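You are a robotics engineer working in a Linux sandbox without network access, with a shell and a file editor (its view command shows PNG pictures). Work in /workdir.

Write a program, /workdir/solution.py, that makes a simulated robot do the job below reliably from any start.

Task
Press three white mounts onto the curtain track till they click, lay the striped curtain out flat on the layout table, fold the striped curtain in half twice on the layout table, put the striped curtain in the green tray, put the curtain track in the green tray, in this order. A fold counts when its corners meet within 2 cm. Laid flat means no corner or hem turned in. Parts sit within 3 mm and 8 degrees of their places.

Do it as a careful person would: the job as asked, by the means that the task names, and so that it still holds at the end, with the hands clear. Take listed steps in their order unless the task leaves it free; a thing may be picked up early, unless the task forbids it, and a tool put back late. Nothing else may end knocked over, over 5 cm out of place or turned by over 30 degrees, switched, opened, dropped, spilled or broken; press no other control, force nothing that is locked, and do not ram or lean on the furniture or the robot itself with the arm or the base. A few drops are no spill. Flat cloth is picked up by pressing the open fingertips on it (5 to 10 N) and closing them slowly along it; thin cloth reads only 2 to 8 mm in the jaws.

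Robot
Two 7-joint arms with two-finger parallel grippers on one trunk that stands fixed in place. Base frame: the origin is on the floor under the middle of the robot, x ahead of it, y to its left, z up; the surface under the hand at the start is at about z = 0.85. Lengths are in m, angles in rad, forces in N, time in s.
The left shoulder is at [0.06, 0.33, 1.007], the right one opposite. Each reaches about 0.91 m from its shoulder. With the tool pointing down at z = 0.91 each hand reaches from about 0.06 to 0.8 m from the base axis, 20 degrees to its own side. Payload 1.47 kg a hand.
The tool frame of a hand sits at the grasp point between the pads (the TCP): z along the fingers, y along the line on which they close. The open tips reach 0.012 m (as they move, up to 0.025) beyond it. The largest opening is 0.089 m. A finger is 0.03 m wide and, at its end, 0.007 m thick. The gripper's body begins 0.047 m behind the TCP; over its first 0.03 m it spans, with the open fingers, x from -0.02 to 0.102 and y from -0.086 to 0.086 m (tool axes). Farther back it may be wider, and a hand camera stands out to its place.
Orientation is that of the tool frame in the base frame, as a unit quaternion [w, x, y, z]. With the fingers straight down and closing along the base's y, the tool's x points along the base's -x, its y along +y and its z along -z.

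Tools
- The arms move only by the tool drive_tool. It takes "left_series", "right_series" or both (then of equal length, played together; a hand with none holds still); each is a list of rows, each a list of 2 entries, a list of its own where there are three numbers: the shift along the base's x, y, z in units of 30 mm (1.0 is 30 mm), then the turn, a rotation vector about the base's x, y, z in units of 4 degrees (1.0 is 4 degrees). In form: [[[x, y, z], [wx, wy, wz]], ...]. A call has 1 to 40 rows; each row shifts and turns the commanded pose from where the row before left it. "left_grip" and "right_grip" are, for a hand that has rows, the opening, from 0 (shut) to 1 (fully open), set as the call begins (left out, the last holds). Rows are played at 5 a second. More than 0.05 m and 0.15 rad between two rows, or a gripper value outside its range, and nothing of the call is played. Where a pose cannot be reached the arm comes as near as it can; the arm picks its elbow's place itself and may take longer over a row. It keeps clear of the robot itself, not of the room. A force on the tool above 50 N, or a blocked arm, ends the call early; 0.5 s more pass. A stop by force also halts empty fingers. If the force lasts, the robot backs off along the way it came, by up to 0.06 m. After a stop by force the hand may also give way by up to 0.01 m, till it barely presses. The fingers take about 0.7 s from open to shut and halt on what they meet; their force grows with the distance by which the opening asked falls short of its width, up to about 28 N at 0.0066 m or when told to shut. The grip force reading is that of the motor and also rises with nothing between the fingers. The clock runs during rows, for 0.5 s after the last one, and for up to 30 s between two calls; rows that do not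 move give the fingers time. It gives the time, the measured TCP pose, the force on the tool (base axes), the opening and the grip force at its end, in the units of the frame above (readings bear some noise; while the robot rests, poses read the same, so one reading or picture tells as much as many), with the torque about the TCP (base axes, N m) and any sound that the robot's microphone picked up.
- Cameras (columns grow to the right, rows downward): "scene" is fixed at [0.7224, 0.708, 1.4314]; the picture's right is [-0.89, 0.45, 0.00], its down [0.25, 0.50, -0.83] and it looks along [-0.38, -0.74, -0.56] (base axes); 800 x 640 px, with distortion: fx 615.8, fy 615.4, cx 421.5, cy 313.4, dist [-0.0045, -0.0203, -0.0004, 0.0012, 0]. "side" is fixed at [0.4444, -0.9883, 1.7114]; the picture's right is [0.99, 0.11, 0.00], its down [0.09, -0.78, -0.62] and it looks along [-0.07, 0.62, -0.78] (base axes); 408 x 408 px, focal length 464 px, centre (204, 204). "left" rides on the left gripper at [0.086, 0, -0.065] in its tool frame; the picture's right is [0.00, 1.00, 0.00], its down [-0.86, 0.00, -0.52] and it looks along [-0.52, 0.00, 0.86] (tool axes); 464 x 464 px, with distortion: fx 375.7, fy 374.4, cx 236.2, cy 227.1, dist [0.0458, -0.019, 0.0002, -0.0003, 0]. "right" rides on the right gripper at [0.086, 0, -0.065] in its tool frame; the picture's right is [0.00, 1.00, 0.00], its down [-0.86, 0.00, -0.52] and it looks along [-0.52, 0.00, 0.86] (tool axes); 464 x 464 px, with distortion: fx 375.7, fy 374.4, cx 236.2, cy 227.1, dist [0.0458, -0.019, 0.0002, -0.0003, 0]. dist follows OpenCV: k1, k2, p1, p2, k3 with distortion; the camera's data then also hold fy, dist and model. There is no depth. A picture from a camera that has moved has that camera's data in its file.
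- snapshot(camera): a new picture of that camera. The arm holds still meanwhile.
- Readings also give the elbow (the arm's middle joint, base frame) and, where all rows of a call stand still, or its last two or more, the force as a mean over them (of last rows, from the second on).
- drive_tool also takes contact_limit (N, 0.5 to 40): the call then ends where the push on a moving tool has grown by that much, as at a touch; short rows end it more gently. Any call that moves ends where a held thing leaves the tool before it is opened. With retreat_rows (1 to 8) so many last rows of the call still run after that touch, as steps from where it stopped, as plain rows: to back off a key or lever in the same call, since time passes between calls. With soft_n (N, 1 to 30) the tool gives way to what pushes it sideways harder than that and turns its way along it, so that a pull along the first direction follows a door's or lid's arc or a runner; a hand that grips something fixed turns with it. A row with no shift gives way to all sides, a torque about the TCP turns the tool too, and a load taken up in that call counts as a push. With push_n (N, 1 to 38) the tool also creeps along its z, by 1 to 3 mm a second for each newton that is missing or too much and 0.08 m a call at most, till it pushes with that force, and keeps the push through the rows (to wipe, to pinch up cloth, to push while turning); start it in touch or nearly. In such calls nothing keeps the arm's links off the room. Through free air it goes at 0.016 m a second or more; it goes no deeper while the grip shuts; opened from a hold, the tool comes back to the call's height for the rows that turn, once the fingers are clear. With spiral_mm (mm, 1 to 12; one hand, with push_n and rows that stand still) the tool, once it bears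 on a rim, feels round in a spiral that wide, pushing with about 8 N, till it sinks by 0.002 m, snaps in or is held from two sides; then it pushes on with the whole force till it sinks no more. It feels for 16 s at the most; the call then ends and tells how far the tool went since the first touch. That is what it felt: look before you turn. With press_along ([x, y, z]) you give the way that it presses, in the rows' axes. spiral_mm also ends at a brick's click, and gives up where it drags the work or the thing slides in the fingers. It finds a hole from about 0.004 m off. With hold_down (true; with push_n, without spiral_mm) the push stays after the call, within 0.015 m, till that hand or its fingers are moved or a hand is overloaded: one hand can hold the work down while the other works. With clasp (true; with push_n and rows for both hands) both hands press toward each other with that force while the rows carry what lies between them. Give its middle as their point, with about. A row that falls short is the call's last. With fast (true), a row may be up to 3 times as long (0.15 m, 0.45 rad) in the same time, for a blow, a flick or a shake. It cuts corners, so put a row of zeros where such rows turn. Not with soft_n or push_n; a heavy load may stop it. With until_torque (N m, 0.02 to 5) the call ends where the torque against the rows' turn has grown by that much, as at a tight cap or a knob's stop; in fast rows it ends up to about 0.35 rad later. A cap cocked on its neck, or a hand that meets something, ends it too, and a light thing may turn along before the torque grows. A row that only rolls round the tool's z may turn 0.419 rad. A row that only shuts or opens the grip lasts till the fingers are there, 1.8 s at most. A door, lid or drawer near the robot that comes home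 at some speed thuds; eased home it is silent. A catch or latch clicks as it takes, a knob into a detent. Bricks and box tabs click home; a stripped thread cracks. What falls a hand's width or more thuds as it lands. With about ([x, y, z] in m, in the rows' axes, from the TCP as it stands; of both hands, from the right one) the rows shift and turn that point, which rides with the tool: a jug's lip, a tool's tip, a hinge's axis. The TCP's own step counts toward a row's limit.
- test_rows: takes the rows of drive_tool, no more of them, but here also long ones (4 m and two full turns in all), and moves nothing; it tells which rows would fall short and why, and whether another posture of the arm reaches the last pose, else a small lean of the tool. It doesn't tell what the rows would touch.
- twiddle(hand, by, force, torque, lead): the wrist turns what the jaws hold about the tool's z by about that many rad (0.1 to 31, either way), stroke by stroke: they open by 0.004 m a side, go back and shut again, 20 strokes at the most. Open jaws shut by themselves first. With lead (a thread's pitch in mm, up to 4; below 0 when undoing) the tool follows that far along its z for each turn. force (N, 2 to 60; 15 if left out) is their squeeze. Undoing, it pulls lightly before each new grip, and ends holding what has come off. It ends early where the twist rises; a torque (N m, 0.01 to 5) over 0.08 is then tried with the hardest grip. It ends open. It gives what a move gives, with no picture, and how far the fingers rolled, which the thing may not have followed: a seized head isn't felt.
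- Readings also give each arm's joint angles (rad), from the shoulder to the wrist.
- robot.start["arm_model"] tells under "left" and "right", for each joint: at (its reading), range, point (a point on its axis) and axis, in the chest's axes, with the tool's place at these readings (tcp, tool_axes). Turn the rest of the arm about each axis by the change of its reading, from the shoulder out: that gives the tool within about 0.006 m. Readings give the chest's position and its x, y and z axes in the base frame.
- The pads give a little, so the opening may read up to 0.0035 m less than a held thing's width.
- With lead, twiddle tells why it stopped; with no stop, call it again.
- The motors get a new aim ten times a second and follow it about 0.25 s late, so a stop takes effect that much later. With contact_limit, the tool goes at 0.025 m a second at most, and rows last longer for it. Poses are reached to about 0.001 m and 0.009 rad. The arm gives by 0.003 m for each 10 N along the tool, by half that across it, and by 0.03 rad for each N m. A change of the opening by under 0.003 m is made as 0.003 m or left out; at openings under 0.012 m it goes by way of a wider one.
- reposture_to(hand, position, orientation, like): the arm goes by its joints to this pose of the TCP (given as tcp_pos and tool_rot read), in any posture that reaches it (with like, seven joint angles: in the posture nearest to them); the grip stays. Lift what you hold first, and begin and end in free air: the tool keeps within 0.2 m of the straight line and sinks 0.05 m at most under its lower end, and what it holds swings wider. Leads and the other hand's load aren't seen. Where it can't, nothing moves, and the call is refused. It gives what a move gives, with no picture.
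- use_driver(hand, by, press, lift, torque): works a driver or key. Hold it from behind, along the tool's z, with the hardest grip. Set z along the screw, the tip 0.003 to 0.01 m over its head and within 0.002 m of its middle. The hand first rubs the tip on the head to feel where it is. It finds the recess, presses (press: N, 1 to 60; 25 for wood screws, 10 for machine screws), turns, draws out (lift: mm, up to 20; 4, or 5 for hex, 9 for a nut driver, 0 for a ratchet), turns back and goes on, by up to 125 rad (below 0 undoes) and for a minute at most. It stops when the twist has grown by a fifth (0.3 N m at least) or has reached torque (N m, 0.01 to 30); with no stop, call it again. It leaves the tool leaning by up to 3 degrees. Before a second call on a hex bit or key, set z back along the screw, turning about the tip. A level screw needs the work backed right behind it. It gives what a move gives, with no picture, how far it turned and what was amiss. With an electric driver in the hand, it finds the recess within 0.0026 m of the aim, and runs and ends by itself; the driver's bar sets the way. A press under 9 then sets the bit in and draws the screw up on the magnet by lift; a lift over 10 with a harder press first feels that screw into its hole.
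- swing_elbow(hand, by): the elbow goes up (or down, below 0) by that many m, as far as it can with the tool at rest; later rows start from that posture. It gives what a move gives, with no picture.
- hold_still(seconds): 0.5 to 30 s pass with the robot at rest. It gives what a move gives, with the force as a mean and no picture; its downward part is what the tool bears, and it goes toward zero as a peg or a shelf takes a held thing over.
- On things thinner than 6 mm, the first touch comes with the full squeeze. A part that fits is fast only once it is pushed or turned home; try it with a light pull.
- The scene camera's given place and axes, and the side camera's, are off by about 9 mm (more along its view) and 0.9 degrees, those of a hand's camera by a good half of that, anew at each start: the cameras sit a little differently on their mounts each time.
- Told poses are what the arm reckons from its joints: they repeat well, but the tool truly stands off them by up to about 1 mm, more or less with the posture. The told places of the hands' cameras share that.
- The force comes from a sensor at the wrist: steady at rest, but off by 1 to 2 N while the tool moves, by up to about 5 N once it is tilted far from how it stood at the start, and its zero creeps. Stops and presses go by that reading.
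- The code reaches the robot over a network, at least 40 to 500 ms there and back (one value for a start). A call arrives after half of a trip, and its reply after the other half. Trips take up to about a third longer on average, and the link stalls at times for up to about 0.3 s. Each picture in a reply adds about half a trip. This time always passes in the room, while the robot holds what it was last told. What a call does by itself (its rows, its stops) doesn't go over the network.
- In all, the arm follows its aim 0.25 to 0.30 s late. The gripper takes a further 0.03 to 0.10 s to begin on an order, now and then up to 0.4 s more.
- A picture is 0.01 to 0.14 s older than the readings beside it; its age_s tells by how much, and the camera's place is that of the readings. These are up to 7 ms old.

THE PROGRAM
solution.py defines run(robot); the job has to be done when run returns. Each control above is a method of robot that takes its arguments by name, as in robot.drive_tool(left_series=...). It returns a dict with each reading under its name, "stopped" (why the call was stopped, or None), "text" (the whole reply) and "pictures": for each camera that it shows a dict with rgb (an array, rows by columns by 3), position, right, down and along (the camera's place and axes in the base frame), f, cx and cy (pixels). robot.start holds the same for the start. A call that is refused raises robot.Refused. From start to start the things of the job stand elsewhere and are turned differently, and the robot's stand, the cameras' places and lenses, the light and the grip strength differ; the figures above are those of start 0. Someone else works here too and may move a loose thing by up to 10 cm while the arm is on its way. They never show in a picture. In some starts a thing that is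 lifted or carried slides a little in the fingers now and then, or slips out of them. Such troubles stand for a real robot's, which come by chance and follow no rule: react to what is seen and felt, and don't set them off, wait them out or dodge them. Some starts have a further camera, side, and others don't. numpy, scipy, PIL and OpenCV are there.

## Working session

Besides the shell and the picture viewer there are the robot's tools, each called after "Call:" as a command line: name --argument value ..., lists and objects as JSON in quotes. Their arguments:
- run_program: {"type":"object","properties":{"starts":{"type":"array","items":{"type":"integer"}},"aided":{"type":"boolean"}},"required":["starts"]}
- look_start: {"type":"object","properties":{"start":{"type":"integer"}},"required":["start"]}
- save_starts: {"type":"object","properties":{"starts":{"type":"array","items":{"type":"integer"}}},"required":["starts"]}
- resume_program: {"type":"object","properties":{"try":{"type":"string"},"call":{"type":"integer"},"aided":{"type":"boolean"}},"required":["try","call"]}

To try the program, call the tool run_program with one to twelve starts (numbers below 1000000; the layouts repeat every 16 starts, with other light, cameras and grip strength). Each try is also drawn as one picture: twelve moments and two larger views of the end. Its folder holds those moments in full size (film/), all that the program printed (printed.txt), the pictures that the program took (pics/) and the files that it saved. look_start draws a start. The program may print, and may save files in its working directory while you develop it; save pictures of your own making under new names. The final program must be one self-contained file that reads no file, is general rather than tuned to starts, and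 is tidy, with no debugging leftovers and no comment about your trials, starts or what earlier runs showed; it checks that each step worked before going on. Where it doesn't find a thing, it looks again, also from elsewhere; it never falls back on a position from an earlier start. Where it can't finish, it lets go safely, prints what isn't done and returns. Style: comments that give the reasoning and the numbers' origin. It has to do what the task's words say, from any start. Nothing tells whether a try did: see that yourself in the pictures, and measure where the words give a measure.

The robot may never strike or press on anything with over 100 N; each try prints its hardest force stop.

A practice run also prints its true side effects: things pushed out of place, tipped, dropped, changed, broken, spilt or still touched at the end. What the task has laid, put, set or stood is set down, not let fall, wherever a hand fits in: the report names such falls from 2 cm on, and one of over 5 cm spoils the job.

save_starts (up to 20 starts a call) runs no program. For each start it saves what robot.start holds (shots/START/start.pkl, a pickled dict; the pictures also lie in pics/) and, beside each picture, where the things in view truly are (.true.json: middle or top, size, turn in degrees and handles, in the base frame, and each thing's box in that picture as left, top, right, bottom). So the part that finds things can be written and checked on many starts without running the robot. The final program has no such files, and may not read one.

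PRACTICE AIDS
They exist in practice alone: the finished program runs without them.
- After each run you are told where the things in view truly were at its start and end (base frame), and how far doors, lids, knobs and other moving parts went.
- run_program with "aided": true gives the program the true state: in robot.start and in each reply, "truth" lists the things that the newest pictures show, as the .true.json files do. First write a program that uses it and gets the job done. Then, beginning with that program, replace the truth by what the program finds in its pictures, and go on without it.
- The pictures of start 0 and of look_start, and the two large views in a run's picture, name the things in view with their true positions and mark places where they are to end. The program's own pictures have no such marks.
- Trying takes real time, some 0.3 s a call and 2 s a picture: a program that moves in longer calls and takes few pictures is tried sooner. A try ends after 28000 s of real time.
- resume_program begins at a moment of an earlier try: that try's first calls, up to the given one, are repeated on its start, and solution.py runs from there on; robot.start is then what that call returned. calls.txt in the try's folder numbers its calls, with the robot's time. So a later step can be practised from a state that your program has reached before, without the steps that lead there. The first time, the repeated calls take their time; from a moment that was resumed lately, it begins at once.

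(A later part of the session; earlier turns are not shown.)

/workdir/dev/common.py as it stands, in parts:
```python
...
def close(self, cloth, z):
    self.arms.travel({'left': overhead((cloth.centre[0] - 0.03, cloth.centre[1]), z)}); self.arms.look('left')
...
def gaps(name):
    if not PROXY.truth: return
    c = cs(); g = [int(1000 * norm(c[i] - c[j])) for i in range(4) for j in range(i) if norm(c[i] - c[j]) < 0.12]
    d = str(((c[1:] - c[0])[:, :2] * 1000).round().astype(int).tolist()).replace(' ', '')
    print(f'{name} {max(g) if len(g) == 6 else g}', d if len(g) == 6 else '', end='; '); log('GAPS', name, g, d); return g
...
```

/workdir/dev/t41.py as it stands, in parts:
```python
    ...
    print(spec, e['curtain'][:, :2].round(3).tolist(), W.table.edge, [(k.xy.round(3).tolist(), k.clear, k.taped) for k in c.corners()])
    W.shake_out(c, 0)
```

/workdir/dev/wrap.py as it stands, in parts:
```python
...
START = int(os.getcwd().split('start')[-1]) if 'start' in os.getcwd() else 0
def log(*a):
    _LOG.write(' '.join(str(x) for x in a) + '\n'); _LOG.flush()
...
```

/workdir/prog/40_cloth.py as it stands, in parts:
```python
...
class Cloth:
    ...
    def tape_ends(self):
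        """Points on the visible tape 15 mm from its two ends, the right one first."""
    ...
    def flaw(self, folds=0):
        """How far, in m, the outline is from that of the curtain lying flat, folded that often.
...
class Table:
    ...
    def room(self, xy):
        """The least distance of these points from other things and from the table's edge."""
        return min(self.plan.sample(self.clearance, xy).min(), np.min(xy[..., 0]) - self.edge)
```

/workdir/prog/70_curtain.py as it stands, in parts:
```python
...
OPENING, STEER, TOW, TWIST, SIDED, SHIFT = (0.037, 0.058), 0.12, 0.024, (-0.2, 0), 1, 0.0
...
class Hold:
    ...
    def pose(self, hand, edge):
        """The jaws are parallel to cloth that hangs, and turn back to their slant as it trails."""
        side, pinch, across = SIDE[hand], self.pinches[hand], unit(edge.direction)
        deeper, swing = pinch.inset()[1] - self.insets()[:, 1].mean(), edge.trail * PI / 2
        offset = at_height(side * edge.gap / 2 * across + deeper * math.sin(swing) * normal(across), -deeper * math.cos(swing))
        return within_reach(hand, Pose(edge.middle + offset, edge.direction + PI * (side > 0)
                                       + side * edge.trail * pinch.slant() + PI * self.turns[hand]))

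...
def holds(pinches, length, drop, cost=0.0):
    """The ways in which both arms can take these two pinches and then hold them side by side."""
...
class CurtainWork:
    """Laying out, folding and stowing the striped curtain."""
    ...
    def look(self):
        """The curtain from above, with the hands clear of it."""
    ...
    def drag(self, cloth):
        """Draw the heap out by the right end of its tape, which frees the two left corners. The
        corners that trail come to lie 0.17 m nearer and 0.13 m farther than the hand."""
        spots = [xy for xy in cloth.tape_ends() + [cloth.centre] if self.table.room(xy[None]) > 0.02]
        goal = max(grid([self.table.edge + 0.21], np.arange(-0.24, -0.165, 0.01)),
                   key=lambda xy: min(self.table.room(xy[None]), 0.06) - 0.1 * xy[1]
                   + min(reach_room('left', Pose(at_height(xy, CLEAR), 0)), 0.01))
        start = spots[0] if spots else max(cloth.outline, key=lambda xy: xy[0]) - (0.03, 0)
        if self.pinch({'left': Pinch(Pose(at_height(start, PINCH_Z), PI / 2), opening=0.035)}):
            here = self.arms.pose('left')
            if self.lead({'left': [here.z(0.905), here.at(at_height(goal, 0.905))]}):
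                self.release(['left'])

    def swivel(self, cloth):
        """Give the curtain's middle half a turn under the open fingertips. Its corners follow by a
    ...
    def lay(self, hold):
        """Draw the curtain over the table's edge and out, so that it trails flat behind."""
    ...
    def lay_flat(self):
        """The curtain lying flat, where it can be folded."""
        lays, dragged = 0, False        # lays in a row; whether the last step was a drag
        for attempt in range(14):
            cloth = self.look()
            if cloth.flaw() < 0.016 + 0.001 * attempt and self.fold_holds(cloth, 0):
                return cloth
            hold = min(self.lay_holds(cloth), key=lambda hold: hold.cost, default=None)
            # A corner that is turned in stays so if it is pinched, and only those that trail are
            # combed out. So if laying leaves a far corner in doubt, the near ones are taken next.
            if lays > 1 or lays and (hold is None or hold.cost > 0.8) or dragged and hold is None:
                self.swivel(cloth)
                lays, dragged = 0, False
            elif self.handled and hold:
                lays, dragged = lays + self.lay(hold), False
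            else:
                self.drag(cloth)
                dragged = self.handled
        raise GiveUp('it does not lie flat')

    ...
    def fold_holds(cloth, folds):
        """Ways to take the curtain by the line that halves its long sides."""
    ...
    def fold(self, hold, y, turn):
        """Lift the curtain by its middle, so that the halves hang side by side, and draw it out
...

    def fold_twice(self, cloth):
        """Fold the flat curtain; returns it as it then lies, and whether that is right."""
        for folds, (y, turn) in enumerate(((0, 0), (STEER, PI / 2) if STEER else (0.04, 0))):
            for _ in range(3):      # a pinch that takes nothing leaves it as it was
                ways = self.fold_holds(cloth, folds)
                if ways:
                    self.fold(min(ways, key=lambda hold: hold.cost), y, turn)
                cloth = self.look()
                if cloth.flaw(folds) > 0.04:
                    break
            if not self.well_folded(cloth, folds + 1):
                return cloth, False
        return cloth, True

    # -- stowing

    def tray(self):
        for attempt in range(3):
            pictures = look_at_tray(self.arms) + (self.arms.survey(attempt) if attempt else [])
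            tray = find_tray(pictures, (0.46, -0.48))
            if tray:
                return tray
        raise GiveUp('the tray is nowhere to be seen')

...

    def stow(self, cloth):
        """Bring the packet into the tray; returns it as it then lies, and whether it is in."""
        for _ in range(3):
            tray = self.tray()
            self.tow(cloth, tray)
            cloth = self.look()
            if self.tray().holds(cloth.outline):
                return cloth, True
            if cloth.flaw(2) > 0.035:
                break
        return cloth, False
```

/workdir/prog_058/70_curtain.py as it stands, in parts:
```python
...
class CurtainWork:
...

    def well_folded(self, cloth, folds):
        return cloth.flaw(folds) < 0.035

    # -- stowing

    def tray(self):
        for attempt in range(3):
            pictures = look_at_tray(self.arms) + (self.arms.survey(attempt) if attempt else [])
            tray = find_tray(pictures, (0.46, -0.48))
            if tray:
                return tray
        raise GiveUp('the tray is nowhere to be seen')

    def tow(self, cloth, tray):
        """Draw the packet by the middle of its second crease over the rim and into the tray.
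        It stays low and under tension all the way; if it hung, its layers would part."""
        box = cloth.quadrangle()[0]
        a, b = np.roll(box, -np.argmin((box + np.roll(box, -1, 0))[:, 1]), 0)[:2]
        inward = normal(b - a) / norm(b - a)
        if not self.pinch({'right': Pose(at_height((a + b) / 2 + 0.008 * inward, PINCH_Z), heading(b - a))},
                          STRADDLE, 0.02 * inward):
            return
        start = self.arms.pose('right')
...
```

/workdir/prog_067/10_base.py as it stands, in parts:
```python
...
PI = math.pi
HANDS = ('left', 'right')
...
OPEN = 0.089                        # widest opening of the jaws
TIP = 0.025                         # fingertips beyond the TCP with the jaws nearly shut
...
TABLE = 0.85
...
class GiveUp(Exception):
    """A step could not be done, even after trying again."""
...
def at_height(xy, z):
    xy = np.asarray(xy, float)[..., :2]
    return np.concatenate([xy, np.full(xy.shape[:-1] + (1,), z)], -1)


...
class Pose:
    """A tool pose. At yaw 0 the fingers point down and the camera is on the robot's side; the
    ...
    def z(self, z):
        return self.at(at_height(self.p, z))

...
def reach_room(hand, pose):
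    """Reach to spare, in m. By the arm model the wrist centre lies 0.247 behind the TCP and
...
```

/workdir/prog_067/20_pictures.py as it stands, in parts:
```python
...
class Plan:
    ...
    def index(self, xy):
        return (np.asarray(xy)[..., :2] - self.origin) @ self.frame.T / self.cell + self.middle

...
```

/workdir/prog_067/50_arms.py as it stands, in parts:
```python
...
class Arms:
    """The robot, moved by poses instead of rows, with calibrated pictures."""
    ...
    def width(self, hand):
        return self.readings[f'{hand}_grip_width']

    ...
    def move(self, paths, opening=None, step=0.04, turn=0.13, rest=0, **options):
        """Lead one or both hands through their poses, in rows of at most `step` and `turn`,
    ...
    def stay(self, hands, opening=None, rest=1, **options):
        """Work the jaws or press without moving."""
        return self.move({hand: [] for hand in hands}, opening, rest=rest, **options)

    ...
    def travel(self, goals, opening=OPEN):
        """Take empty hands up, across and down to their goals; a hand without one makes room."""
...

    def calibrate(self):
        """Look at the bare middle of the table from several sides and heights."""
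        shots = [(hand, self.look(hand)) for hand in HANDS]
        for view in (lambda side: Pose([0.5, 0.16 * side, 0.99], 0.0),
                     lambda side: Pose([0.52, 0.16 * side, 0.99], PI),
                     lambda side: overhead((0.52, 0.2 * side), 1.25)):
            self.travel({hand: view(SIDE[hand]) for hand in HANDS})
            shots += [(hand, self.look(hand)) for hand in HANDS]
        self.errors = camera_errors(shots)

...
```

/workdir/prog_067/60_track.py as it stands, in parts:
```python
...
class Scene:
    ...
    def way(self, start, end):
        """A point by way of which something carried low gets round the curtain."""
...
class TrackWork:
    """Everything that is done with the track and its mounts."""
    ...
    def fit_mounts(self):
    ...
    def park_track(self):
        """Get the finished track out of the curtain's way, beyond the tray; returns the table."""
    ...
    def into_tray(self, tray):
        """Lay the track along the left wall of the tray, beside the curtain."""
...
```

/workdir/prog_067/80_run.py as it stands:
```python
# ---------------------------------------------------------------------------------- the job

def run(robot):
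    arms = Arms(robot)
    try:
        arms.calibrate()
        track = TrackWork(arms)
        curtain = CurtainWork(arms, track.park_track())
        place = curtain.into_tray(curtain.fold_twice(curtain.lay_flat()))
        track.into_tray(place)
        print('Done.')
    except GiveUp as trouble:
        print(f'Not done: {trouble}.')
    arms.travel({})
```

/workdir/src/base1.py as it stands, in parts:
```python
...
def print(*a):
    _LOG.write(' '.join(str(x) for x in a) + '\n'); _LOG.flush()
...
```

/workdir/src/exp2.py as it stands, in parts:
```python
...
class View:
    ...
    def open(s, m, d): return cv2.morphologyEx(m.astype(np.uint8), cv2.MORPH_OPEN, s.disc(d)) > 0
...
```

```bash
cd /workdir; python3 - <<'PY'
p='prog/70_curtain.py'; s=open(p).read()
def rep(a, b, n=1):
    global s
    assert s.count(a) == n, (a, s.count(a)); s = s.replace(a, b)
def between(a, b, new):
    global s
    i = s.index(a); j = s.index(b, i) if b else len(s); s = s[:i] + new + s[j:]
rep('''                lays, dragged = lays + self.lay(hold), False''', '''                lays, dragged = lays + (1 if self.lay(hold) else 2), False''')
between('    def fold_twice(self, cloth):', '    # -- stowing', '''    def well_folded(self, cloth, folds):
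        return cloth.flaw(folds) < 0.05

    def fold_twice(self):
        """Lay the curtain out and fold it, all over again if a fold goes wrong; returns the packet."""
        for _ in range(3):
            cloth = self.lay_flat()
            for folds, (y, turn) in enumerate(((0, 0), (STEER, PI / 2))):
                for _ in range(3):      # a pinch that takes nothing leaves it as it was
                    ways = self.fold_holds(cloth, folds)
                    if ways:
                        self.fold(min(ways, key=lambda hold: hold.cost), y, turn)
                    cloth = self.look()
                    if cloth.flaw(folds) > 0.04:
                        break
                if not self.well_folded(cloth, folds + 1):
                    break
            else:
                return cloth
        raise GiveUp('its corners do not meet')

''')
between('    def stow(self, cloth):', None, '''    def stow(self, cloth):
        """Bring the packet into the tray."""
        for _ in range(3):
            self.tow(cloth, self.tray())
            cloth = self.look()
            if self.tray().holds(cloth.outline):
                return
        raise GiveUp('it is not wholly in the tray')


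''')
open(p,'w').write(s)
open('prog/80_run.py','w').write('''# ---------------------------------------------------------------------------------- the job

def steps(arms):
    """Do the job, yielding after each of STEPS."""
    arms.calibrate()
    track = TrackWork(arms)
    track.fit_mounts()
    yield
    curtain = CurtainWork(arms, track.park_track())
    packet = curtain.fold_twice()
    yield
    curtain.stow(packet)
    yield
    track.into_tray(curtain.tray())
    yield


STEPS = ('pressing the mounts on', 'laying out and folding the curtain',
         'putting the curtain in the tray', 'putting the track in the tray')


def run(robot):
    arms, done = Arms(robot), 0
    try:
        for _ in steps(arms):
            done += 1
        print('Done.')
    except (GiveUp, robot.Refused) as trouble:
        print(f'Not done: {STEPS[done]} ({trouble})', *STEPS[done + 1:], sep='; ')
    arms.withdraw()
''')
p='prog/50_arms.py'; s=open(p).read()
rep('''    def calibrate(self):''', '''    def withdraw(self):
        """Set down whatever a hand still holds, and take both hands out of the way."""
        for hand in HANDS:
            if self.holds(hand, 0.0007, OPEN):
                self.move({hand: self.pose(hand).z(TABLE + TIP)}, contact_limit=4)
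                self.stay([hand], self.width(hand) + 0.02)
        self.travel({})

    def calibrate(self):''')
open(p,'w').write(s)
PY
cat > dev/var23.py <<'EOF'
exec(open('/workdir/dev/common.py').read())
def well_folded(self, cloth, folds):
    log('> checked', folds); close(self, cloth, 1.15 if folds == 1 else 1.07); gaps(f'F{folds}')
    return cloth.flaw(folds) < 0.05
CurtainWork.well_folded = well_folded
_lay_flat = CurtainWork.lay_flat
def lay_flat(self):
    global FORCED
    cloth = _lay_flat(self); print(' flaw %.3f' % cloth.flaw(), end='; ')
    if not FORCED and START % 3 == 0 and PROXY.clock < 330:
        FORCED = True; self.swivel(cloth); cloth = _lay_flat(self); print(' flaw %.3f' % cloth.flaw(), end='; ')
    return cloth
CurtainWork.lay_flat = lay_flat
_park = TrackWork.park_track
def park(self):
    table = _park(self); print('parked t%d;' % PROXY.clock, end=' ')
    d = dict(table.__dict__); d['plan'] = dict(d['plan'].__dict__)
    import pickle; pickle.dump((self.arms.errors, d), open('state.pkl', 'wb')); return table
TrackWork.park_track = park
_tow = CurtainWork.tow
def tow(self, *a): _tow(self, *a); gaps('tray')
CurtainWork.tow = tow
_main = run
def run(robot):
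    global LIMIT, FORCED
    LIMIT, FORCED = 540, False
    try: _main(robot)
    except Late: print('late')
EOF
dev/build.sh dev/var23.py; cd dev; sed -i 's/W.shake_out(c, 0)/W.swivel(c); W.drag(c)/' t41.py; python3 t41.py 67.35:96 | head -30
```

```text
67.35:96 [[0.661, 0.121], [0.309, 0.175], [0.29, -0.149], [0.702, -0.163]] 0.25 [([0.29, -0.147], True, np.True_), ([0.704, -0.163], True, np.True_), ([0.311, 0.177], True, np.False_)]
 l [364, 361, 1073] yaw 3.33 room 3.06 0.261 r [330, -450, 1100] yaw -3.14 room 2.72 0.244 0.089
 l [433, 183, 1019] yaw 3.69 room 2.21 0.234 r [330, -450, 1100] yaw -3.14 room 2.72 0.244 0.089
 l [501, 5, 965] yaw 4.06 room 1.59 0.135 r [330, -450, 1100] yaw -3.14 room 2.72 0.244 0.089
 l [501, 5, 868] yaw 4.06 room 1.59 0.165 
 l [440, 40, 868] yaw 0.92 room 1.57 0.233 
 l [440, 40, 965] yaw 0.92 room 1.57 0.198 
 l [490, 3, 965] yaw 1.05 room 1.70 0.141 r [330, -450, 1100] yaw -3.14 room 2.72 0.244 0.035
 l [578, -63, 965] yaw 1.31 room 1.96 0.039 r [330, -450, 1100] yaw -3.14 room 2.72 0.244 0.035
 l [690, -147, 965] yaw 1.57 room 2.22 -0.094 r [330, -450, 1100] yaw -3.14 room 2.72 0.244 0.035
 l [690, -147, 945] yaw 1.57 room 2.22 -0.088 
 l [690, -147, 879] yaw 1.57 room 2.22 -0.075 
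 l [690, -147, 879] yaw 1.57 room 2.22 -0.075 0.026
 l [690, -147, 879] yaw 1.57 room 2.22 -0.075 0.018
 l [690, -147, 879] yaw 1.57 room 2.22 -0.075 0.009
 l [690, -147, 879] yaw 1.57 room 2.22 -0.075 0.0
 l [690, -147, 887] yaw 1.57 room 2.22 -0.076 
 l [690, -147, 905] yaw 1.57 room 2.22 -0.079 
 l [460, -220, 905] yaw 1.57 room 2.51 0.028 
 l [460, -220, 965] yaw 1.57 room 2.51 0.011 
```

```bash
cd /workdir; python3 - <<'PY'
p='prog/70_curtain.py'; s=open(p).read()
a='''        spots = [xy for xy in cloth.tape_ends() + [cloth.centre] if self.table.room(xy[None]) > 0.02]
'''
b='''        spots = [xy for xy in cloth.tape_ends() + [cloth.centre] if xy[0] > self.table.edge + 0.03
                 and reach_room('left', Pose(at_height(xy, 0.945), 0)) > 0.008]
'''
assert a in s; open(p,'w').write(s.replace(a,b))
PY
dev/build.sh dev/var23.py
```

```text
(no output)
```

Call:
run_program --starts '[44,45,46,47,48,49,50,51,52,53,54,55]' --aided true

```text
start 44: the program ran to its end; ended at 401 s after 248 calls; force stops 0; side effects: none; picture: runs/069_start44/film.png
truly, at the start (base frame, m): curtain track middle [0.624, -0.045, 0.86], turned 172.0 degrees; track mount middle [0.581, 0.025, 0.861], turned 45.0 degrees; track mount middle [0.701, -0.223, 0.861], turned -124.0 degrees; track mount middle [0.68, 0.247, 0.861], turned -20.0 degrees; striped curtain middle [0.37, 0.205, 0.865], its own corners [[0.348, 0.316, 0.851], [0.262, 0.209, 0.858], [0.479, 0.145, 0.851], [0.456, 0.299, 0.851]], 29% lying open; layout table top [0.44, -0.2, 0.85], turned -90.0 degrees; green tray top [0.385, -0.58, 0.854], turned -90.0 degrees
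truly, at the end (base frame, m): curtain track middle [0.387, -0.486, 0.864], turned 0.0 degrees; track mount middle [0.502, -0.486, 0.877], turned 167.0 degrees; track mount middle [0.387, -0.486, 0.877], turned -48.0 degrees; track mount middle [0.272, -0.486, 0.877], turned 90.0 degrees; striped curtain middle [0.386, -0.593, 0.857], its own corners [[0.294, -0.503, 0.858], [0.286, -0.53, 0.859], [0.288, -0.509, 0.855], [0.296, -0.5, 0.857]], 26% lying open; layout table top [0.44, -0.2, 0.85], turned -90.0 degrees; green tray top [0.385, -0.58, 0.854], turned -90.0 degrees; van curtain middle [0.38, 0.549, 0.851], its own corners [[0.217, 0.759, 0.851], [0.217, 0.355, 0.851], [0.535, 0.347, 0.851], [0.534, 0.749, 0.851]], 100% lying open; kit tray middle [0.385, -0.58, 0.867], turned -90.0 degrees
parked t214; dlu flaw 0.011; F1 [13, 7] ; F2 18 [[-7,-16],[-8,-9],[1,1]]; tray 31 [[-8,-27],[-6,-5],[1,3]]; Done.

start 45: the program ran to its end; ended at 524 s after 304 calls; force stops 0; side effects: none; picture: runs/069_start45/film.png
truly, at the start (base frame, m): curtain track middle [0.63, -0.111, 0.86], turned 27.0 degrees; track mount middle [0.654, 0.393, 0.861], turned -122.0 degrees; track mount middle [0.686, 0.185, 0.861], turned 41.0 degrees; track mount middle [0.76, 0.304, 0.861], turned -19.0 degrees; striped curtain middle [0.378, 0.294, 0.868], its own corners [[0.379, 0.395, 0.851], [0.265, 0.29, 0.851], [0.478, 0.177, 0.851], [0.447, 0.368, 0.851]], 25% lying open; layout table top [0.49, -0.1, 0.85], turned -90.0 degrees; green tray top [0.435, -0.48, 0.854], turned -90.0 degrees
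truly, at the end (base frame, m): curtain track middle [0.437, -0.388, 0.864], turned 180.0 degrees; track mount middle [0.552, -0.388, 0.877], turned -33.0 degrees; track mount middle [0.437, -0.388, 0.877], turned 145.0 degrees; track mount middle [0.322, -0.388, 0.877], turned 71.0 degrees; striped curtain middle [0.433, -0.486, 0.857], its own corners [[0.341, -0.399, 0.861], [0.331, -0.419, 0.857], [0.329, -0.412, 0.855], [0.339, -0.397, 0.855]], 26% lying open; layout table top [0.49, -0.1, 0.85], turned -90.0 degrees; green tray top [0.435, -0.48, 0.854], turned -90.0 degrees; kit tray middle [0.435, -0.48, 0.867], turned -90.0 degrees; van curtain middle [0.43, 0.649, 0.851], its own corners [[0.267, 0.859, 0.851], [0.267, 0.455, 0.851], [0.585, 0.447, 0.851], [0.584, 0.849, 0.851]], 100% lying open; lining carpet piece middle [0.502, -0.782, 0.851], its own corners [[0.38, -0.657, 0.854], [0.375, -0.895, 0.851], [0.616, -0.902, 0.852], [0.621, -0.663, 0.851]], 100% lying open
parked t199; dlu flaw 0.010; sluslu flaw 0.011; F1 [14, 8] ; F2 21 [[-11,-15],[-13,-10],[-2,4]]; tray 23 [[-10,-19],[-12,-13],[-1,3]]; Done.

start 46: the program ran to its end; ended at 348 s after 239 calls; force stops 0; side effects: none; picture: runs/069_start46/film.png
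truly, at the start (base frame, m): curtain track middle [0.514, 0.087, 0.86], turned 142.0 degrees; track mount middle [0.774, 0.117, 0.861], turned -28.0 degrees; track mount middle [0.689, 0.384, 0.861], turned 57.0 degrees; track mount middle [0.637, -0.196, 0.861], turned -41.0 degrees; striped curtain middle [0.47, 0.355, 0.865], its own corners [[0.448, 0.466, 0.851], [0.362, 0.359, 0.858], [0.579, 0.295, 0.851], [0.556, 0.449, 0.851]], 29% lying open; layout table top [0.54, -0.05, 0.85], turned -90.0 degrees; green tray top [0.485, -0.43, 0.854], turned -90.0 degrees; kit tray middle [0.485, -0.43, 0.867], turned -90.0 degrees
truly, at the end (base frame, m): curtain track middle [0.49, -0.336, 0.864], turned -180.0 degrees; track mount middle [0.375, -0.335, 0.877], turned 84.0 degrees; track mount middle [0.49, -0.335, 0.877], turned 147.0 degrees; track mount middle [0.605, -0.335, 0.877], turned 34.0 degrees; striped curtain middle [0.483, -0.434, 0.857], its own corners [[0.396, -0.351, 0.868], [0.385, -0.383, 0.864], [0.378, -0.35, 0.855], [0.385, -0.344, 0.854]], 26% lying open; layout table top [0.54, -0.05, 0.85], turned -90.0 degrees; green tray top [0.485, -0.43, 0.854], turned -90.0 degrees; kit tray middle [0.485, -0.43, 0.867], turned -90.0 degrees; van curtain middle [0.48, 0.699, 0.851], its own corners [[0.317, 0.909, 0.851], [0.317, 0.505, 0.851], [0.635, 0.497, 0.851], [0.634, 0.899, 0.851]], 100% lying open; lining carpet piece middle [0.552, -0.732, 0.851], its own corners [[0.43, -0.607, 0.854], [0.425, -0.845, 0.851], [0.666, -0.852, 0.852], [0.671, -0.613, 0.851]], 100% lying open
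parked t149; dlu flaw 0.010; F1 [9, 6] ; F2 23 [[-7,-12],[-20,-3],[-11,4]]; tray 39 [[-12,-32],[-19,2],[-11,7]]; Done.

start 47: the program ran to its end; ended at 509 s after 271 calls; force stops 0; side effects: none; picture: runs/069_start47/film.png
truly, at the start (base frame, m): curtain track middle [0.63, 0.068, 0.86], turned -92.0 degrees; track mount middle [0.695, 0.218, 0.861], turned -51.0 degrees; track mount middle [0.566, 0.225, 0.861], turned 143.0 degrees; track mount middle [0.678, -0.032, 0.861], turned 105.0 degrees; striped curtain middle [0.42, 0.405, 0.865], its own corners [[0.398, 0.516, 0.851], [0.312, 0.409, 0.858], [0.529, 0.345, 0.851], [0.506, 0.499, 0.851]], 29% lying open; layout table top [0.49, 0.0, 0.85], turned -90.0 degrees; green tray top [0.435, -0.38, 0.854], turned -90.0 degrees; kit tray middle [0.435, -0.38, 0.867], turned -90.0 degrees
truly, at the end (base frame, m): curtain track middle [0.435, -0.286, 0.864], turned 0.0 degrees; track mount middle [0.435, -0.286, 0.877], turned 55.0 degrees; track mount middle [0.55, -0.286, 0.877], turned -111.0 degrees; track mount middle [0.32, -0.286, 0.877], turned 165.0 degrees; striped curtain middle [0.427, -0.402, 0.857], its own corners [[0.317, -0.334, 0.857], [0.318, -0.352, 0.862], [0.317, -0.335, 0.855], [0.32, -0.331, 0.855]], 26% lying open; layout table top [0.49, 0.0, 0.85], turned -90.0 degrees; green tray top [0.435, -0.38, 0.854], turned -90.0 degrees; kit tray middle [0.435, -0.38, 0.867], turned -90.0 degrees; lining carpet piece middle [0.502, -0.682, 0.851], its own corners [[0.38, -0.557, 0.854], [0.375, -0.795, 0.851], [0.616, -0.802, 0.852], [0.621, -0.563, 0.851]], 100% lying open; van curtain middle [0.43, 0.749, 0.851], its own corners [[0.267, 0.959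, 0.851], [0.267, 0.555, 0.851], [0.585, 0.547, 0.851], [0.584, 0.949, 0.851]], 100% lying open
parked t234; dlu flaw 0.010; F1 [10, 4] ; uF2 18 [[-4,-15],[-3,-5],[3,1]]; tray 22 [[1,-18],[0,-1],[3,3]]; Done.

start 48: the program ran to its end; ended at 450 s after 288 calls; force stops 0; side effects: none; picture: runs/069_start48/film.png
truly, at the start (base frame, m): curtain track middle [0.461, -0.178, 0.86], turned -17.0 degrees; track mount middle [0.642, 0.292, 0.861], turned -148.0 degrees; track mount middle [0.693, -0.101, 0.861], turned -2.0 degrees; track mount middle [0.687, 0.17, 0.861], turned -55.0 degrees; striped curtain middle [0.343, 0.159, 0.866], its own corners [[0.33, 0.263, 0.851], [0.237, 0.146, 0.857], [0.45, 0.076, 0.851], [0.456, 0.247, 0.851]], 25% lying open; layout table top [0.44, -0.2, 0.85], turned -90.0 degrees; green tray top [0.385, -0.58, 0.854], turned -90.0 degrees; kit tray middle [0.385, -0.58, 0.867], turned -90.0 degrees
truly, at the end (base frame, m): curtain track middle [0.386, -0.485, 0.864], turned 180.0 degrees; track mount middle [0.501, -0.485, 0.877], turned 19.0 degrees; track mount middle [0.271, -0.484, 0.877], turned 74.0 degrees; track mount middle [0.386, -0.485, 0.877], turned 53.0 degrees; striped curtain middle [0.385, -0.596, 0.858], its own corners [[0.292, -0.512, 0.855], [0.294, -0.509, 0.855], [0.291, -0.514, 0.857], [0.278, -0.529, 0.856]], 25% lying open; layout table top [0.44, -0.2, 0.85], turned -90.0 degrees; green tray top [0.385, -0.58, 0.854], turned -90.0 degrees; van curtain middle [0.38, 0.549, 0.851], its own corners [[0.217, 0.759, 0.851], [0.217, 0.355, 0.851], [0.535, 0.347, 0.851], [0.534, 0.749, 0.851]], 100% lying open; kit tray middle [0.385, -0.58, 0.867], turned -90.0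 degrees
parked t198; dlu flaw 0.010; slu flaw 0.010; F1 [2, 5] ; F2 18 [[5,11],[4,8],[-9,-1]]; tray 25 [[2,3],[-1,-2],[-14,-17]]; Done.

start 49: the program ran to its end; ended at 467 s after 242 calls; force stops 0; side effects: none; picture: runs/069_start49/film.png
truly, at the start (base frame, m): curtain track middle [0.598, 0.0, 0.86], turned -118.0 degrees; track mount middle [0.696, 0.197, 0.861], turned -83.0 degrees; track mount middle [0.638, 0.317, 0.861], turned 95.0 degrees; track mount middle [0.628, 0.263, 0.861], turned -121.0 degrees; striped curtain middle [0.42, 0.329, 0.865], its own corners [[0.405, 0.436, 0.851], [0.309, 0.327, 0.851], [0.538, 0.25, 0.851], [0.475, 0.412, 0.854]], 27% lying open; layout table top [0.49, -0.05, 0.85], turned -90.0 degrees; green tray top [0.435, -0.43, 0.854], turned -90.0 degrees
truly, at the end (base frame, m): curtain track middle [0.437, -0.336, 0.864], turned 0.0 degrees; track mount middle [0.322, -0.335, 0.877], turned 22.0 degrees; track mount middle [0.552, -0.336, 0.877], turned -175.0 degrees; track mount middle [0.437, -0.336, 0.877], turned -31.0 degrees; striped curtain middle [0.433, -0.437, 0.857], its own corners [[0.332, -0.354, 0.858], [0.327, -0.378, 0.856], [0.341, -0.361, 0.855], [0.335, -0.35, 0.856]], 27% lying open; layout table top [0.49, -0.05, 0.85], turned -90.0 degrees; green tray top [0.435, -0.43, 0.854], turned -90.0 degrees; kit tray middle [0.435, -0.43, 0.867], turned -90.0 degrees; van curtain middle [0.43, 0.699, 0.851], its own corners [[0.267, 0.909, 0.851], [0.267, 0.505, 0.851], [0.585, 0.497, 0.851], [0.584, 0.899, 0.851]], 100% lying open; lining carpet piece middle [0.502, -0.732, 0.851], its own corners [[0.38, -0.607, 0.854], [0.375, -0.845, 0.851], [0.616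, -0.852, 0.852], [0.621, -0.613, 0.851]], 100% lying open
parked t227; dlu flaw 0.012; F1 [11, 8] ; F2 23 [[-7,-17],[10,-6],[3,4]]; tray 29 [[-5,-24],[9,-7],[3,4]]; Done.

start 50: the program ran to its end; ended at 381 s after 243 calls; force stops 0; side effects: none; picture: runs/069_start50/film.png
truly, at the start (base frame, m): curtain track middle [0.623, -0.159, 0.86], turned 87.0 degrees; track mount middle [0.613, 0.039, 0.861], turned 8.0 degrees; track mount middle [0.697, -0.12, 0.861], turned -12.0 degrees; track mount middle [0.51, 0.138, 0.861], turned -68.0 degrees; striped curtain middle [0.315, 0.329, 0.869], its own corners [[0.294, 0.44, 0.851], [0.204, 0.316, 0.852], [0.415, 0.228, 0.851], [0.408, 0.413, 0.851]], 24% lying open; layout table top [0.44, -0.05, 0.85], turned -90.0 degrees; green tray top [0.385, -0.43, 0.854], turned -90.0 degrees; kit tray middle [0.385, -0.43, 0.867], turned -90.0 degrees
truly, at the end (base frame, m): curtain track middle [0.387, -0.338, 0.864], turned -180.0 degrees; track mount middle [0.387, -0.338, 0.877], turned 127.0 degrees; track mount middle [0.272, -0.338, 0.877], turned 63.0 degrees; track mount middle [0.502, -0.337, 0.877], turned 53.0 degrees; striped curtain middle [0.397, -0.448, 0.858], its own corners [[0.308, -0.359, 0.86], [0.299, -0.377, 0.856], [0.311, -0.359, 0.855], [0.31, -0.355, 0.855]], 26% lying open; layout table top [0.44, -0.05, 0.85], turned -90.0 degrees; green tray top [0.385, -0.43, 0.854], turned -90.0 degrees; kit tray middle [0.385, -0.43, 0.867], turned -90.0 degrees; van curtain middle [0.38, 0.699, 0.851], its own corners [[0.217, 0.909, 0.851], [0.217, 0.505, 0.851], [0.535, 0.497, 0.851], [0.534, 0.899, 0.851]], 100% lying open; lining carpet piece middle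 [0.452, -0.732, 0.851], its own corners [[0.33, -0.607, 0.854], [0.325, -0.845, 0.851], [0.566, -0.852, 0.852], [0.571, -0.613, 0.851]], 100% lying open
parked t184; dlu flaw 0.009; F1 [11, 6] ; F2 18 [[-7,-12],[1,-3],[1,5]]; tray 24 [[-9,-18],[3,0],[2,4]]; Done.

start 51: the program ran to its end; ended at 492 s after 318 calls; force stops 0; side effects: none; picture: runs/069_start51/film.png
truly, at the start (base frame, m): curtain track middle [0.748, -0.176, 0.86], turned -77.0 degrees; track mount middle [0.738, 0.171, 0.861], turned -24.0 degrees; track mount middle [0.525, -0.139, 0.861], turned 91.0 degrees; track mount middle [0.64, -0.133, 0.861], turned 108.0 degrees; striped curtain middle [0.504, 0.218, 0.866], its own corners [[0.503, 0.311, 0.851], [0.395, 0.213, 0.851], [0.615, 0.116, 0.851], [0.593, 0.3, 0.851]], 25% lying open; layout table top [0.54, -0.15, 0.85], turned -90.0 degrees; green tray top [0.485, -0.53, 0.854], turned -90.0 degrees
truly, at the end (base frame, m): curtain track middle [0.484, -0.437, 0.864], turned 0.0 degrees; track mount middle [0.369, -0.437, 0.877], turned 81.0 degrees; track mount middle [0.599, -0.436, 0.877], turned -14.0 degrees; track mount middle [0.484, -0.437, 0.877], turned -18.0 degrees; striped curtain middle [0.483, -0.537, 0.857], its own corners [[0.378, -0.463, 0.855], [0.397, -0.447, 0.855], [0.391, -0.45, 0.857], [0.38, -0.467, 0.858]], 26% lying open; layout table top [0.54, -0.15, 0.85], turned -90.0 degrees; green tray top [0.485, -0.53, 0.854], turned -90.0 degrees; kit tray middle [0.485, -0.53, 0.867], turned -90.0 degrees; van curtain middle [0.48, 0.599, 0.851], its own corners [[0.317, 0.809, 0.851], [0.317, 0.405, 0.851], [0.635, 0.397, 0.851], [0.634, 0.799, 0.851]], 100% lying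 open
parked t180; dluslu flaw 0.009; slu flaw 0.010; F1 [3, 4] ; F2 21 [[17,13],[14,15],[2,5]]; tray 25 [[18,15],[12,13],[1,-4]]; Done.

start 52: the program ran to its end; ended at 378 s after 242 calls; force stops 0; side effects: none; picture: runs/069_start52/film.png
truly, at the start (base frame, m): curtain track middle [0.606, -0.048, 0.86], turned 77.0 degrees; track mount middle [0.706, 0.279, 0.861], turned 180.0 degrees; track mount middle [0.688, 0.232, 0.861], turned -23.0 degrees; track mount middle [0.594, 0.386, 0.861], turned -6.0 degrees; striped curtain middle [0.42, 0.305, 0.865], its own corners [[0.398, 0.416, 0.851], [0.312, 0.309, 0.858], [0.529, 0.245, 0.851], [0.506, 0.399, 0.851]], 29% lying open; layout table top [0.49, -0.1, 0.85], turned -90.0 degrees; green tray top [0.435, -0.48, 0.854], turned -90.0 degrees
truly, at the end (base frame, m): curtain track middle [0.43, -0.387, 0.864], turned -180.0 degrees; track mount middle [0.315, -0.388, 0.877], turned -92.0 degrees; track mount middle [0.43, -0.387, 0.877], turned 37.0 degrees; track mount middle [0.545, -0.387, 0.877], turned 83.0 degrees; striped curtain middle [0.431, -0.488, 0.857], its own corners [[0.33, -0.406, 0.856], [0.325, -0.425, 0.86], [0.338, -0.408, 0.855], [0.342, -0.4, 0.857]], 27% lying open; layout table top [0.49, -0.1, 0.85], turned -90.0 degrees; green tray top [0.435, -0.48, 0.854], turned -90.0 degrees; kit tray middle [0.435, -0.48, 0.867], turned -90.0 degrees; van curtain middle [0.43, 0.649, 0.851], its own corners [[0.267, 0.859, 0.851], [0.267, 0.455, 0.851], [0.585, 0.447, 0.851], [0.584, 0.849, 0.851]], 100% lying open; lining carpet piece middle [0.502, -0.782, 0.851], its own corners [[0.38, -0.657, 0.854], [0.375, -0.895, 0.851], [0.616, -0.902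, 0.852], [0.621, -0.663, 0.851]], 100% lying open
parked t189; dlu flaw 0.008; F1 [13, 6] ; F2 29 [[-8,-15],[7,-3],[13,5]]; tray 30 [[-5,-19],[8,-2],[12,6]]; Done.

start 53: the program ran to its end; ended at 541 s after 345 calls; force stops 0; side effects: none; picture: runs/069_start53/film.png
truly, at the start (base frame, m): curtain track middle [0.646, 0.013, 0.86], turned 75.0 degrees; track mount middle [0.45, -0.033, 0.861], turned 101.0 degrees; track mount middle [0.704, 0.223, 0.861], turned -139.0 degrees; track mount middle [0.41, 0.095, 0.861], turned -114.0 degrees; striped curtain middle [0.372, 0.22, 0.865], its own corners [[0.35, 0.332, 0.851], [0.257, 0.21, 0.851], [0.481, 0.146, 0.851], [0.459, 0.316, 0.851]], 28% lying open; layout table top [0.44, -0.15, 0.85], turned -90.0 degrees; green tray top [0.385, -0.53, 0.854], turned -90.0 degrees
truly, at the end (base frame, m): curtain track middle [0.641, -0.41, 0.86], turned 101.0 degrees; track mount middle [0.663, -0.523, 0.873], turned -144.0 degrees; track mount middle [0.641, -0.41, 0.873], turned -112.0 degrees; track mount middle [0.618, -0.297, 0.873], turned 69.0 degrees; striped curtain middle [0.364, -0.053, 0.859], its own corners [[0.29, 0.139, 0.851], [0.279, 0.042, 0.851], [0.41, -0.239, 0.851], [0.558, -0.036, 0.851]], 48% lying open; layout table top [0.44, -0.15, 0.85], turned -90.0 degrees; green tray top [0.385, -0.53, 0.854], turned -90.0 degrees; fabric swatch middle [0.85, -0.088, 0.852], its own corners [[0.75, -0.039, 0.851], [0.751, -0.039, 0.854], [0.95, -0.044, 0.853], [0.949, -0.042, 0.851]], 52% lying open; fabric swatch middle [0.85, 0.152, 0.852], its own corners [[0.75, 0.201, 0.851], [0.751, 0.201, 0.854], [0.95, 0.196, 0.853], [0.949, 0.198, 0.851]], 52%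 lying open
parked t505; dllate

start 54: the program ran to its end; ended at 511 s after 331 calls; force stops 0; side effects: none; picture: runs/069_start54/film.png
truly, at the start (base frame, m): curtain track middle [0.559, 0.172, 0.86], turned -176.0 degrees; track mount middle [0.532, 0.379, 0.861], turned -33.0 degrees; track mount middle [0.684, -0.001, 0.861], turned -33.0 degrees; track mount middle [0.606, -0.179, 0.861], turned 148.0 degrees; striped curtain middle [0.37, 0.355, 0.865], its own corners [[0.348, 0.466, 0.851], [0.262, 0.359, 0.858], [0.479, 0.295, 0.851], [0.456, 0.449, 0.851]], 29% lying open; layout table top [0.44, -0.05, 0.85], turned -90.0 degrees; green tray top [0.385, -0.43, 0.854], turned -90.0 degrees; kit tray middle [0.385, -0.43, 0.867], turned -90.0 degrees
truly, at the end (base frame, m): curtain track middle [0.383, -0.336, 0.865], turned -180.0 degrees; track mount middle [0.268, -0.335, 0.878], turned 56.0 degrees; track mount middle [0.498, -0.335, 0.878], turned 27.0 degrees; track mount middle [0.383, -0.335, 0.878], turned -138.0 degrees; striped curtain middle [0.379, -0.433, 0.859], its own corners [[0.28, -0.351, 0.855], [0.28, -0.351, 0.861], [0.268, -0.359, 0.856], [0.267, -0.391, 0.859]], 25% lying open; layout table top [0.44, -0.05, 0.85], turned -90.0 degrees; green tray top [0.385, -0.43, 0.854], turned -90.0 degrees; kit tray middle [0.385, -0.43, 0.867], turned -90.0 degrees; van curtain middle [0.38, 0.699, 0.851], its own corners [[0.217, 0.909, 0.851], [0.217, 0.505, 0.851], [0.535, 0.497, 0.851], [0.534, 0.899, 0.851]], 100% lying open; lining carpet piece middle [0.452, -0.732, 0.851], its own corners [[0.33, -0.607, 0.854], [0.325, -0.845, 0.851], [0.566, -0.852, 0.852], [0.571, -0.613, 0.851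]], 100% lying open
parked t210; dlulu flaw 0.012; slu flaw 0.010; F1 [4, 12] ; uF2 29 [[0,2],[-14,-8],[-19,-20]]; tray 42 [[0,0],[-12,-8],[-13,-40]]; Done.

start 55: the program ran to its end; ended at 439 s after 281 calls; force stops 0; side effects: none; picture: runs/069_start55/film.png
truly, at the start (base frame, m): curtain track middle [0.58, 0.003, 0.86], turned -150.0 degrees; track mount middle [0.679, 0.287, 0.861], turned -23.0 degrees; track mount middle [0.641, 0.124, 0.861], turned 121.0 degrees; track mount middle [0.691, 0.358, 0.861], turned 53.0 degrees; striped curtain middle [0.47, 0.305, 0.865], its own corners [[0.448, 0.416, 0.851], [0.362, 0.309, 0.858], [0.579, 0.245, 0.851], [0.556, 0.399, 0.851]], 29% lying open; layout table top [0.54, -0.1, 0.85], turned -90.0 degrees; green tray top [0.485, -0.48, 0.854], turned -90.0 degrees; van curtain middle [0.48, 0.649, 0.851], its own corners [[0.317, 0.859, 0.851], [0.317, 0.455, 0.851], [0.635, 0.447, 0.851], [0.634, 0.849, 0.851]], 100% lying open
truly, at the end (base frame, m): curtain track middle [0.485, -0.387, 0.864], turned 180.0 degrees; track mount middle [0.485, -0.387, 0.877], turned 177.0 degrees; track mount middle [0.37, -0.386, 0.877], turned 45.0 degrees; track mount middle [0.6, -0.387, 0.877], turned -85.0 degrees; striped curtain middle [0.487, -0.497, 0.857], its own corners [[0.395, -0.416, 0.867], [0.386, -0.436, 0.867], [0.389, -0.41, 0.856], [0.394, -0.409, 0.856]], 26% lying open; layout table top [0.54, -0.1, 0.85], turned -90.0 degrees; green tray top [0.485, -0.48, 0.854], turned -90.0 degrees; kit tray middle [0.485, -0.48, 0.867], turned -90.0 degrees; van curtain middle [0.48, 0.649, 0.851], its own corners [[0.317, 0.859, 0.851], [0.317, 0.455, 0.851],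 [0.635, 0.447, 0.851], [0.634, 0.849, 0.851]], 100% lying open
parked t229; dlu flaw 0.009; F1 [14, 7] ; F2 24 [[-9,-14],[-9,-3],[-1,5]]; tray 30 [[-9,-20],[-6,6],[-1,7]]; Done.
```

```bash
cd /workdir/dev; for d in ../runs/066_start*; do echo "$(basename $d): $(cat $d/printed.txt)"; done; python3 f6.py 069
```

```text
066_start13: parked at 229; 0.058 -0.2 0.005 dlususulsusllate
066_start14: parked at 256; 0.038 -0.3 0 dlu flaw 0.010; F1 [14, 9]; uF2 [9, 30, 28, 25, 20, 11]; t420; 
   stroke 1.5 False [[0,0],[0,0],[0,0],[0,0]]  [9, 30, 28, 25, 20, 11]; 
   stroke 3 True [[0,0],[0,0],[0,0],[0,0]]  [9, 30, 28, 25, 20, 11]; tray [24, 28, 16, 24, 7, 10]; True t497
066_start16: late
066_start17: parked at 184; 0.038 -0.3 0.005 dlu flaw 0.009; F1 [13, 12]; uF2 [14, 41, 28, 32, 19, 14]; t351; 
   stroke 3 False [[1,3],[0,4],[-1,3],[0,4]]  [13, 43, 30, 32, 19, 15]; 
   pinched 0.032 w0.0 [[0,0],[0,0],[0,0],[0,0]]  [13, 43, 30, 32, 19, 15]; 
   moved [[0,0],[0,0],[0,0],[0,0]]  [13, 43, 30, 32, 19, 15]; u
   released 1 [[0,0],[0,-1],[0,0],[0,-1]]  [15, 43, 29, 33, 19, 15]; tray [12, 25, 20, 19, 9, 13]; True t420
066_start18: parked at 183; 0.058 -0.2 0.005 dlu flaw 0.010; F1 [12, 8]; F2 [16, 21, 4, 13, 3, 8]; t316; 
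   stroke 1.5 False [[0,0],[0,0],[0,0],[0,0]]  [16, 21, 4, 13, 3, 8]; 
   stroke 3 True [[1,0],[1,1],[0,0],[0,1]]  [15, 21, 5, 12, 3, 8]; tray [13, 9, 4, 5, 9, 5]; True t376
066_start20: parked at 159; 0.038 -0.3 0 dlu flaw 0.010; F1 [13, 8]; uF2 [13, 72, 59, 34, 21, 38]; t315; 
   pinched 0.026 w0.0 [[0,0],[0,0],[0,0],[0,0]]  [13, 72, 59, 34, 21, 38]; 
   moved [[0,0],[0,0],[0,0],[0,0]]  [13, 72, 59, 34, 21, 38]; u
   released 1 [[0,0],[-2,-3],[0,0],[0,0]]  [17, 72, 55, 34, 18, 38]; 
   stroke 1.5 True [[0,0],[0,0],[0,0],[0,0]]  [17, 72, 55, 34, 18, 38]; tray [15, 77, 63, 35, 21, 42]; True t381
066_start22: parked at 249; 0.038 0 0.005 dlu flaw 0.011; F1 [15, 12]; uuF2 [18, 66, 47, 55, 37, 10]; t409; 
   stroke 3 False [[1,1],[2,5],[0,1],[0,1]]  [14, 66, 52, 56, 41, 10]; 
   pinched 0.032 w0.0 [[0,0],[0,0],[0,0],[0,0]]  [14, 66, 52, 56, 41, 10]; 
   moved [[0,0],[0,0],[0,0],[0,0]]  [14, 66, 52, 56, 41, 10]; 
   released 0 [[0,0],[0,0],[0,0],[0,0]]  [14, 66, 52, 56, 41, 10]; tray [31, 61, 40, 54, 33, 7]; True t465
066_start24: parked at 192; 0.038 -0.3 0.005 dlu flaw 0.009; F1 [20, 10]; uF2 [17, 47, 40, 37, 27, 15]; t357; 
   stroke 1.5 False [[0,0],[0,0],[0,0],[0,0]]  [17, 47, 40, 37, 27, 15]; 
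   stroke 3 True [[0,0],[0,0],[0,0],[1,0]]  [17, 47, 40, 36, 27, 16]; tray [14, 21, 23, 22, 19, 12]; True t417
066_start25: parked at 206; 0.058 -0.2 0.005 dlu flaw 0.009; F1 [11, 7]; F2 [23, 25, 22, 14, 13, 13]; t350; 
   pinched 0.026 w0.0 [[0,0],[1,0],[0,0],[0,0]]  [22, 25, 21, 14, 12, 13]; 
   moved [[0,0],[1,1],[0,0],[0,0]]  [21, 25, 21, 14, 12, 13]; 
   released 0 [[0,0],[1,1],[0,0],[0,0]]  [21, 25, 21, 14, 12, 13]; 
   stroke 1.5 True [[0,0],[0,1],[0,0],[0,0]]  [21, 25, 21, 14, 11, 13]; tray [39, 27, 12, 11, 29, 16]; True t418
066_start26: parked at 237; 0.038 -0.3 0 dlu flaw 0.008; F1 [14, 10]; uF2 [15, 42, 27, 33, 18, 10]; t422; 
   stroke 3 False [[1,5],[2,7],[0,6],[0,6]]  [13, 41, 29, 32, 19, 10]; 
   pinched 0.032 w0.0 [[0,0],[0,0],[0,0],[0,0]]  [13, 41, 29, 32, 19, 10]; 
   moved [[0,0],[0,0],[0,0],[0,0]]  [13, 41, 29, 32, 19, 10]; u
   released 1 [[0,0],[-1,0],[0,0],[0,0]]  [13, 41, 28, 32, 19, 10]; late
066_start3: late
066_start7: parked at 199; 0.038 -0.3 0.005 dlu flaw 0.010; F1 [14, 13]; uF2 [10, 17, 10, 13, 20, 29]; t354; 
   pinched 0.026 w0.0 [[0,1],[0,0],[0,0],[0,0]]  [11, 18, 10, 13, 20, 29]; 
   moved [[0,1],[0,0],[0,0],[0,0]]  [11, 18, 10, 13, 20, 29]; u
   released 1 [[0,1],[0,1],[1,1],[0,1]]  [10, 17, 9, 13, 20, 28]; 
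   stroke 1.5 True [[2,1],[1,-2],[2,1],[2,0]]  [13, 17, 7, 13, 22, 27]; tray [21, 15, 8, 13, 30, 26]; True t424
069.44                            F1 10 [-4,-13] 23 [1,-5] w [[3.2,3.2]] hang z [17,2,-2] end x [-7,-8,1] y [-16,-9,1] max 18
069.45                            F1 10 [-9,-11] 23 [3,-5] w [[2.3,2.7]] hang z [19,-2,-4] end x [-11,-13,-2] y [-15,-10,4] max 21
069.46                            F1 10 [-3,-9] 23 [-1,-2] w [[9.2,3.2]] hang z [15,-1,-5] end x [-7,-20,-11] y [-12,-3,4] max 23
069.47                            F1 10 [1,-10] 23 [-2,-1] w [[3.6,3.3]] hang z [20,0,-1] end x [-4,-3,3] y [-15,-5,1] max 18
069.48                            F1 10 [-2,1] 23 [5,3] w [[2.9,2.9]] hang z [-6,-3,9] end x [5,4,-9] y [11,8,-1] max 18
069.49                            F1 10 [-1,-11] 23 [1,-2] w [[2.7,3.2]] hang z [17,3,-3] end x [-7,10,3] y [-17,-6,4] max 23
069.50                            F1 10 [-3,-11] 23 [5,-4] w [[2.9,3.2]] hang z [14,-1,-5] end x [-7,1,1] y [-12,-3,5] max 18
069.51                            F1 10 [3,2] 23 [4,1] w [] hang z [-13,-14,1] end x [17,14,2] y [13,15,5] max 21
069.52                            F1 10 [-3,-12] 23 [0,-6] w [[9.5,3.1]] hang z [18,0,-4] end x [-8,7,13] y [-15,-3,5] max 29
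069.54                            F1 10 [-2,-1] 23 [6,11] w [[4.7,3.1]] hang z [-2,9,24] end x [0,-14,-19] y [2,-8,-20] max 29
069.55                            F1 10 [-6,-13] 23 [1,-6] w [[2.9,2.9]] hang z [17,-1,-5] end x [-9,-9,-1] y [-14,-3,5] max 24
```

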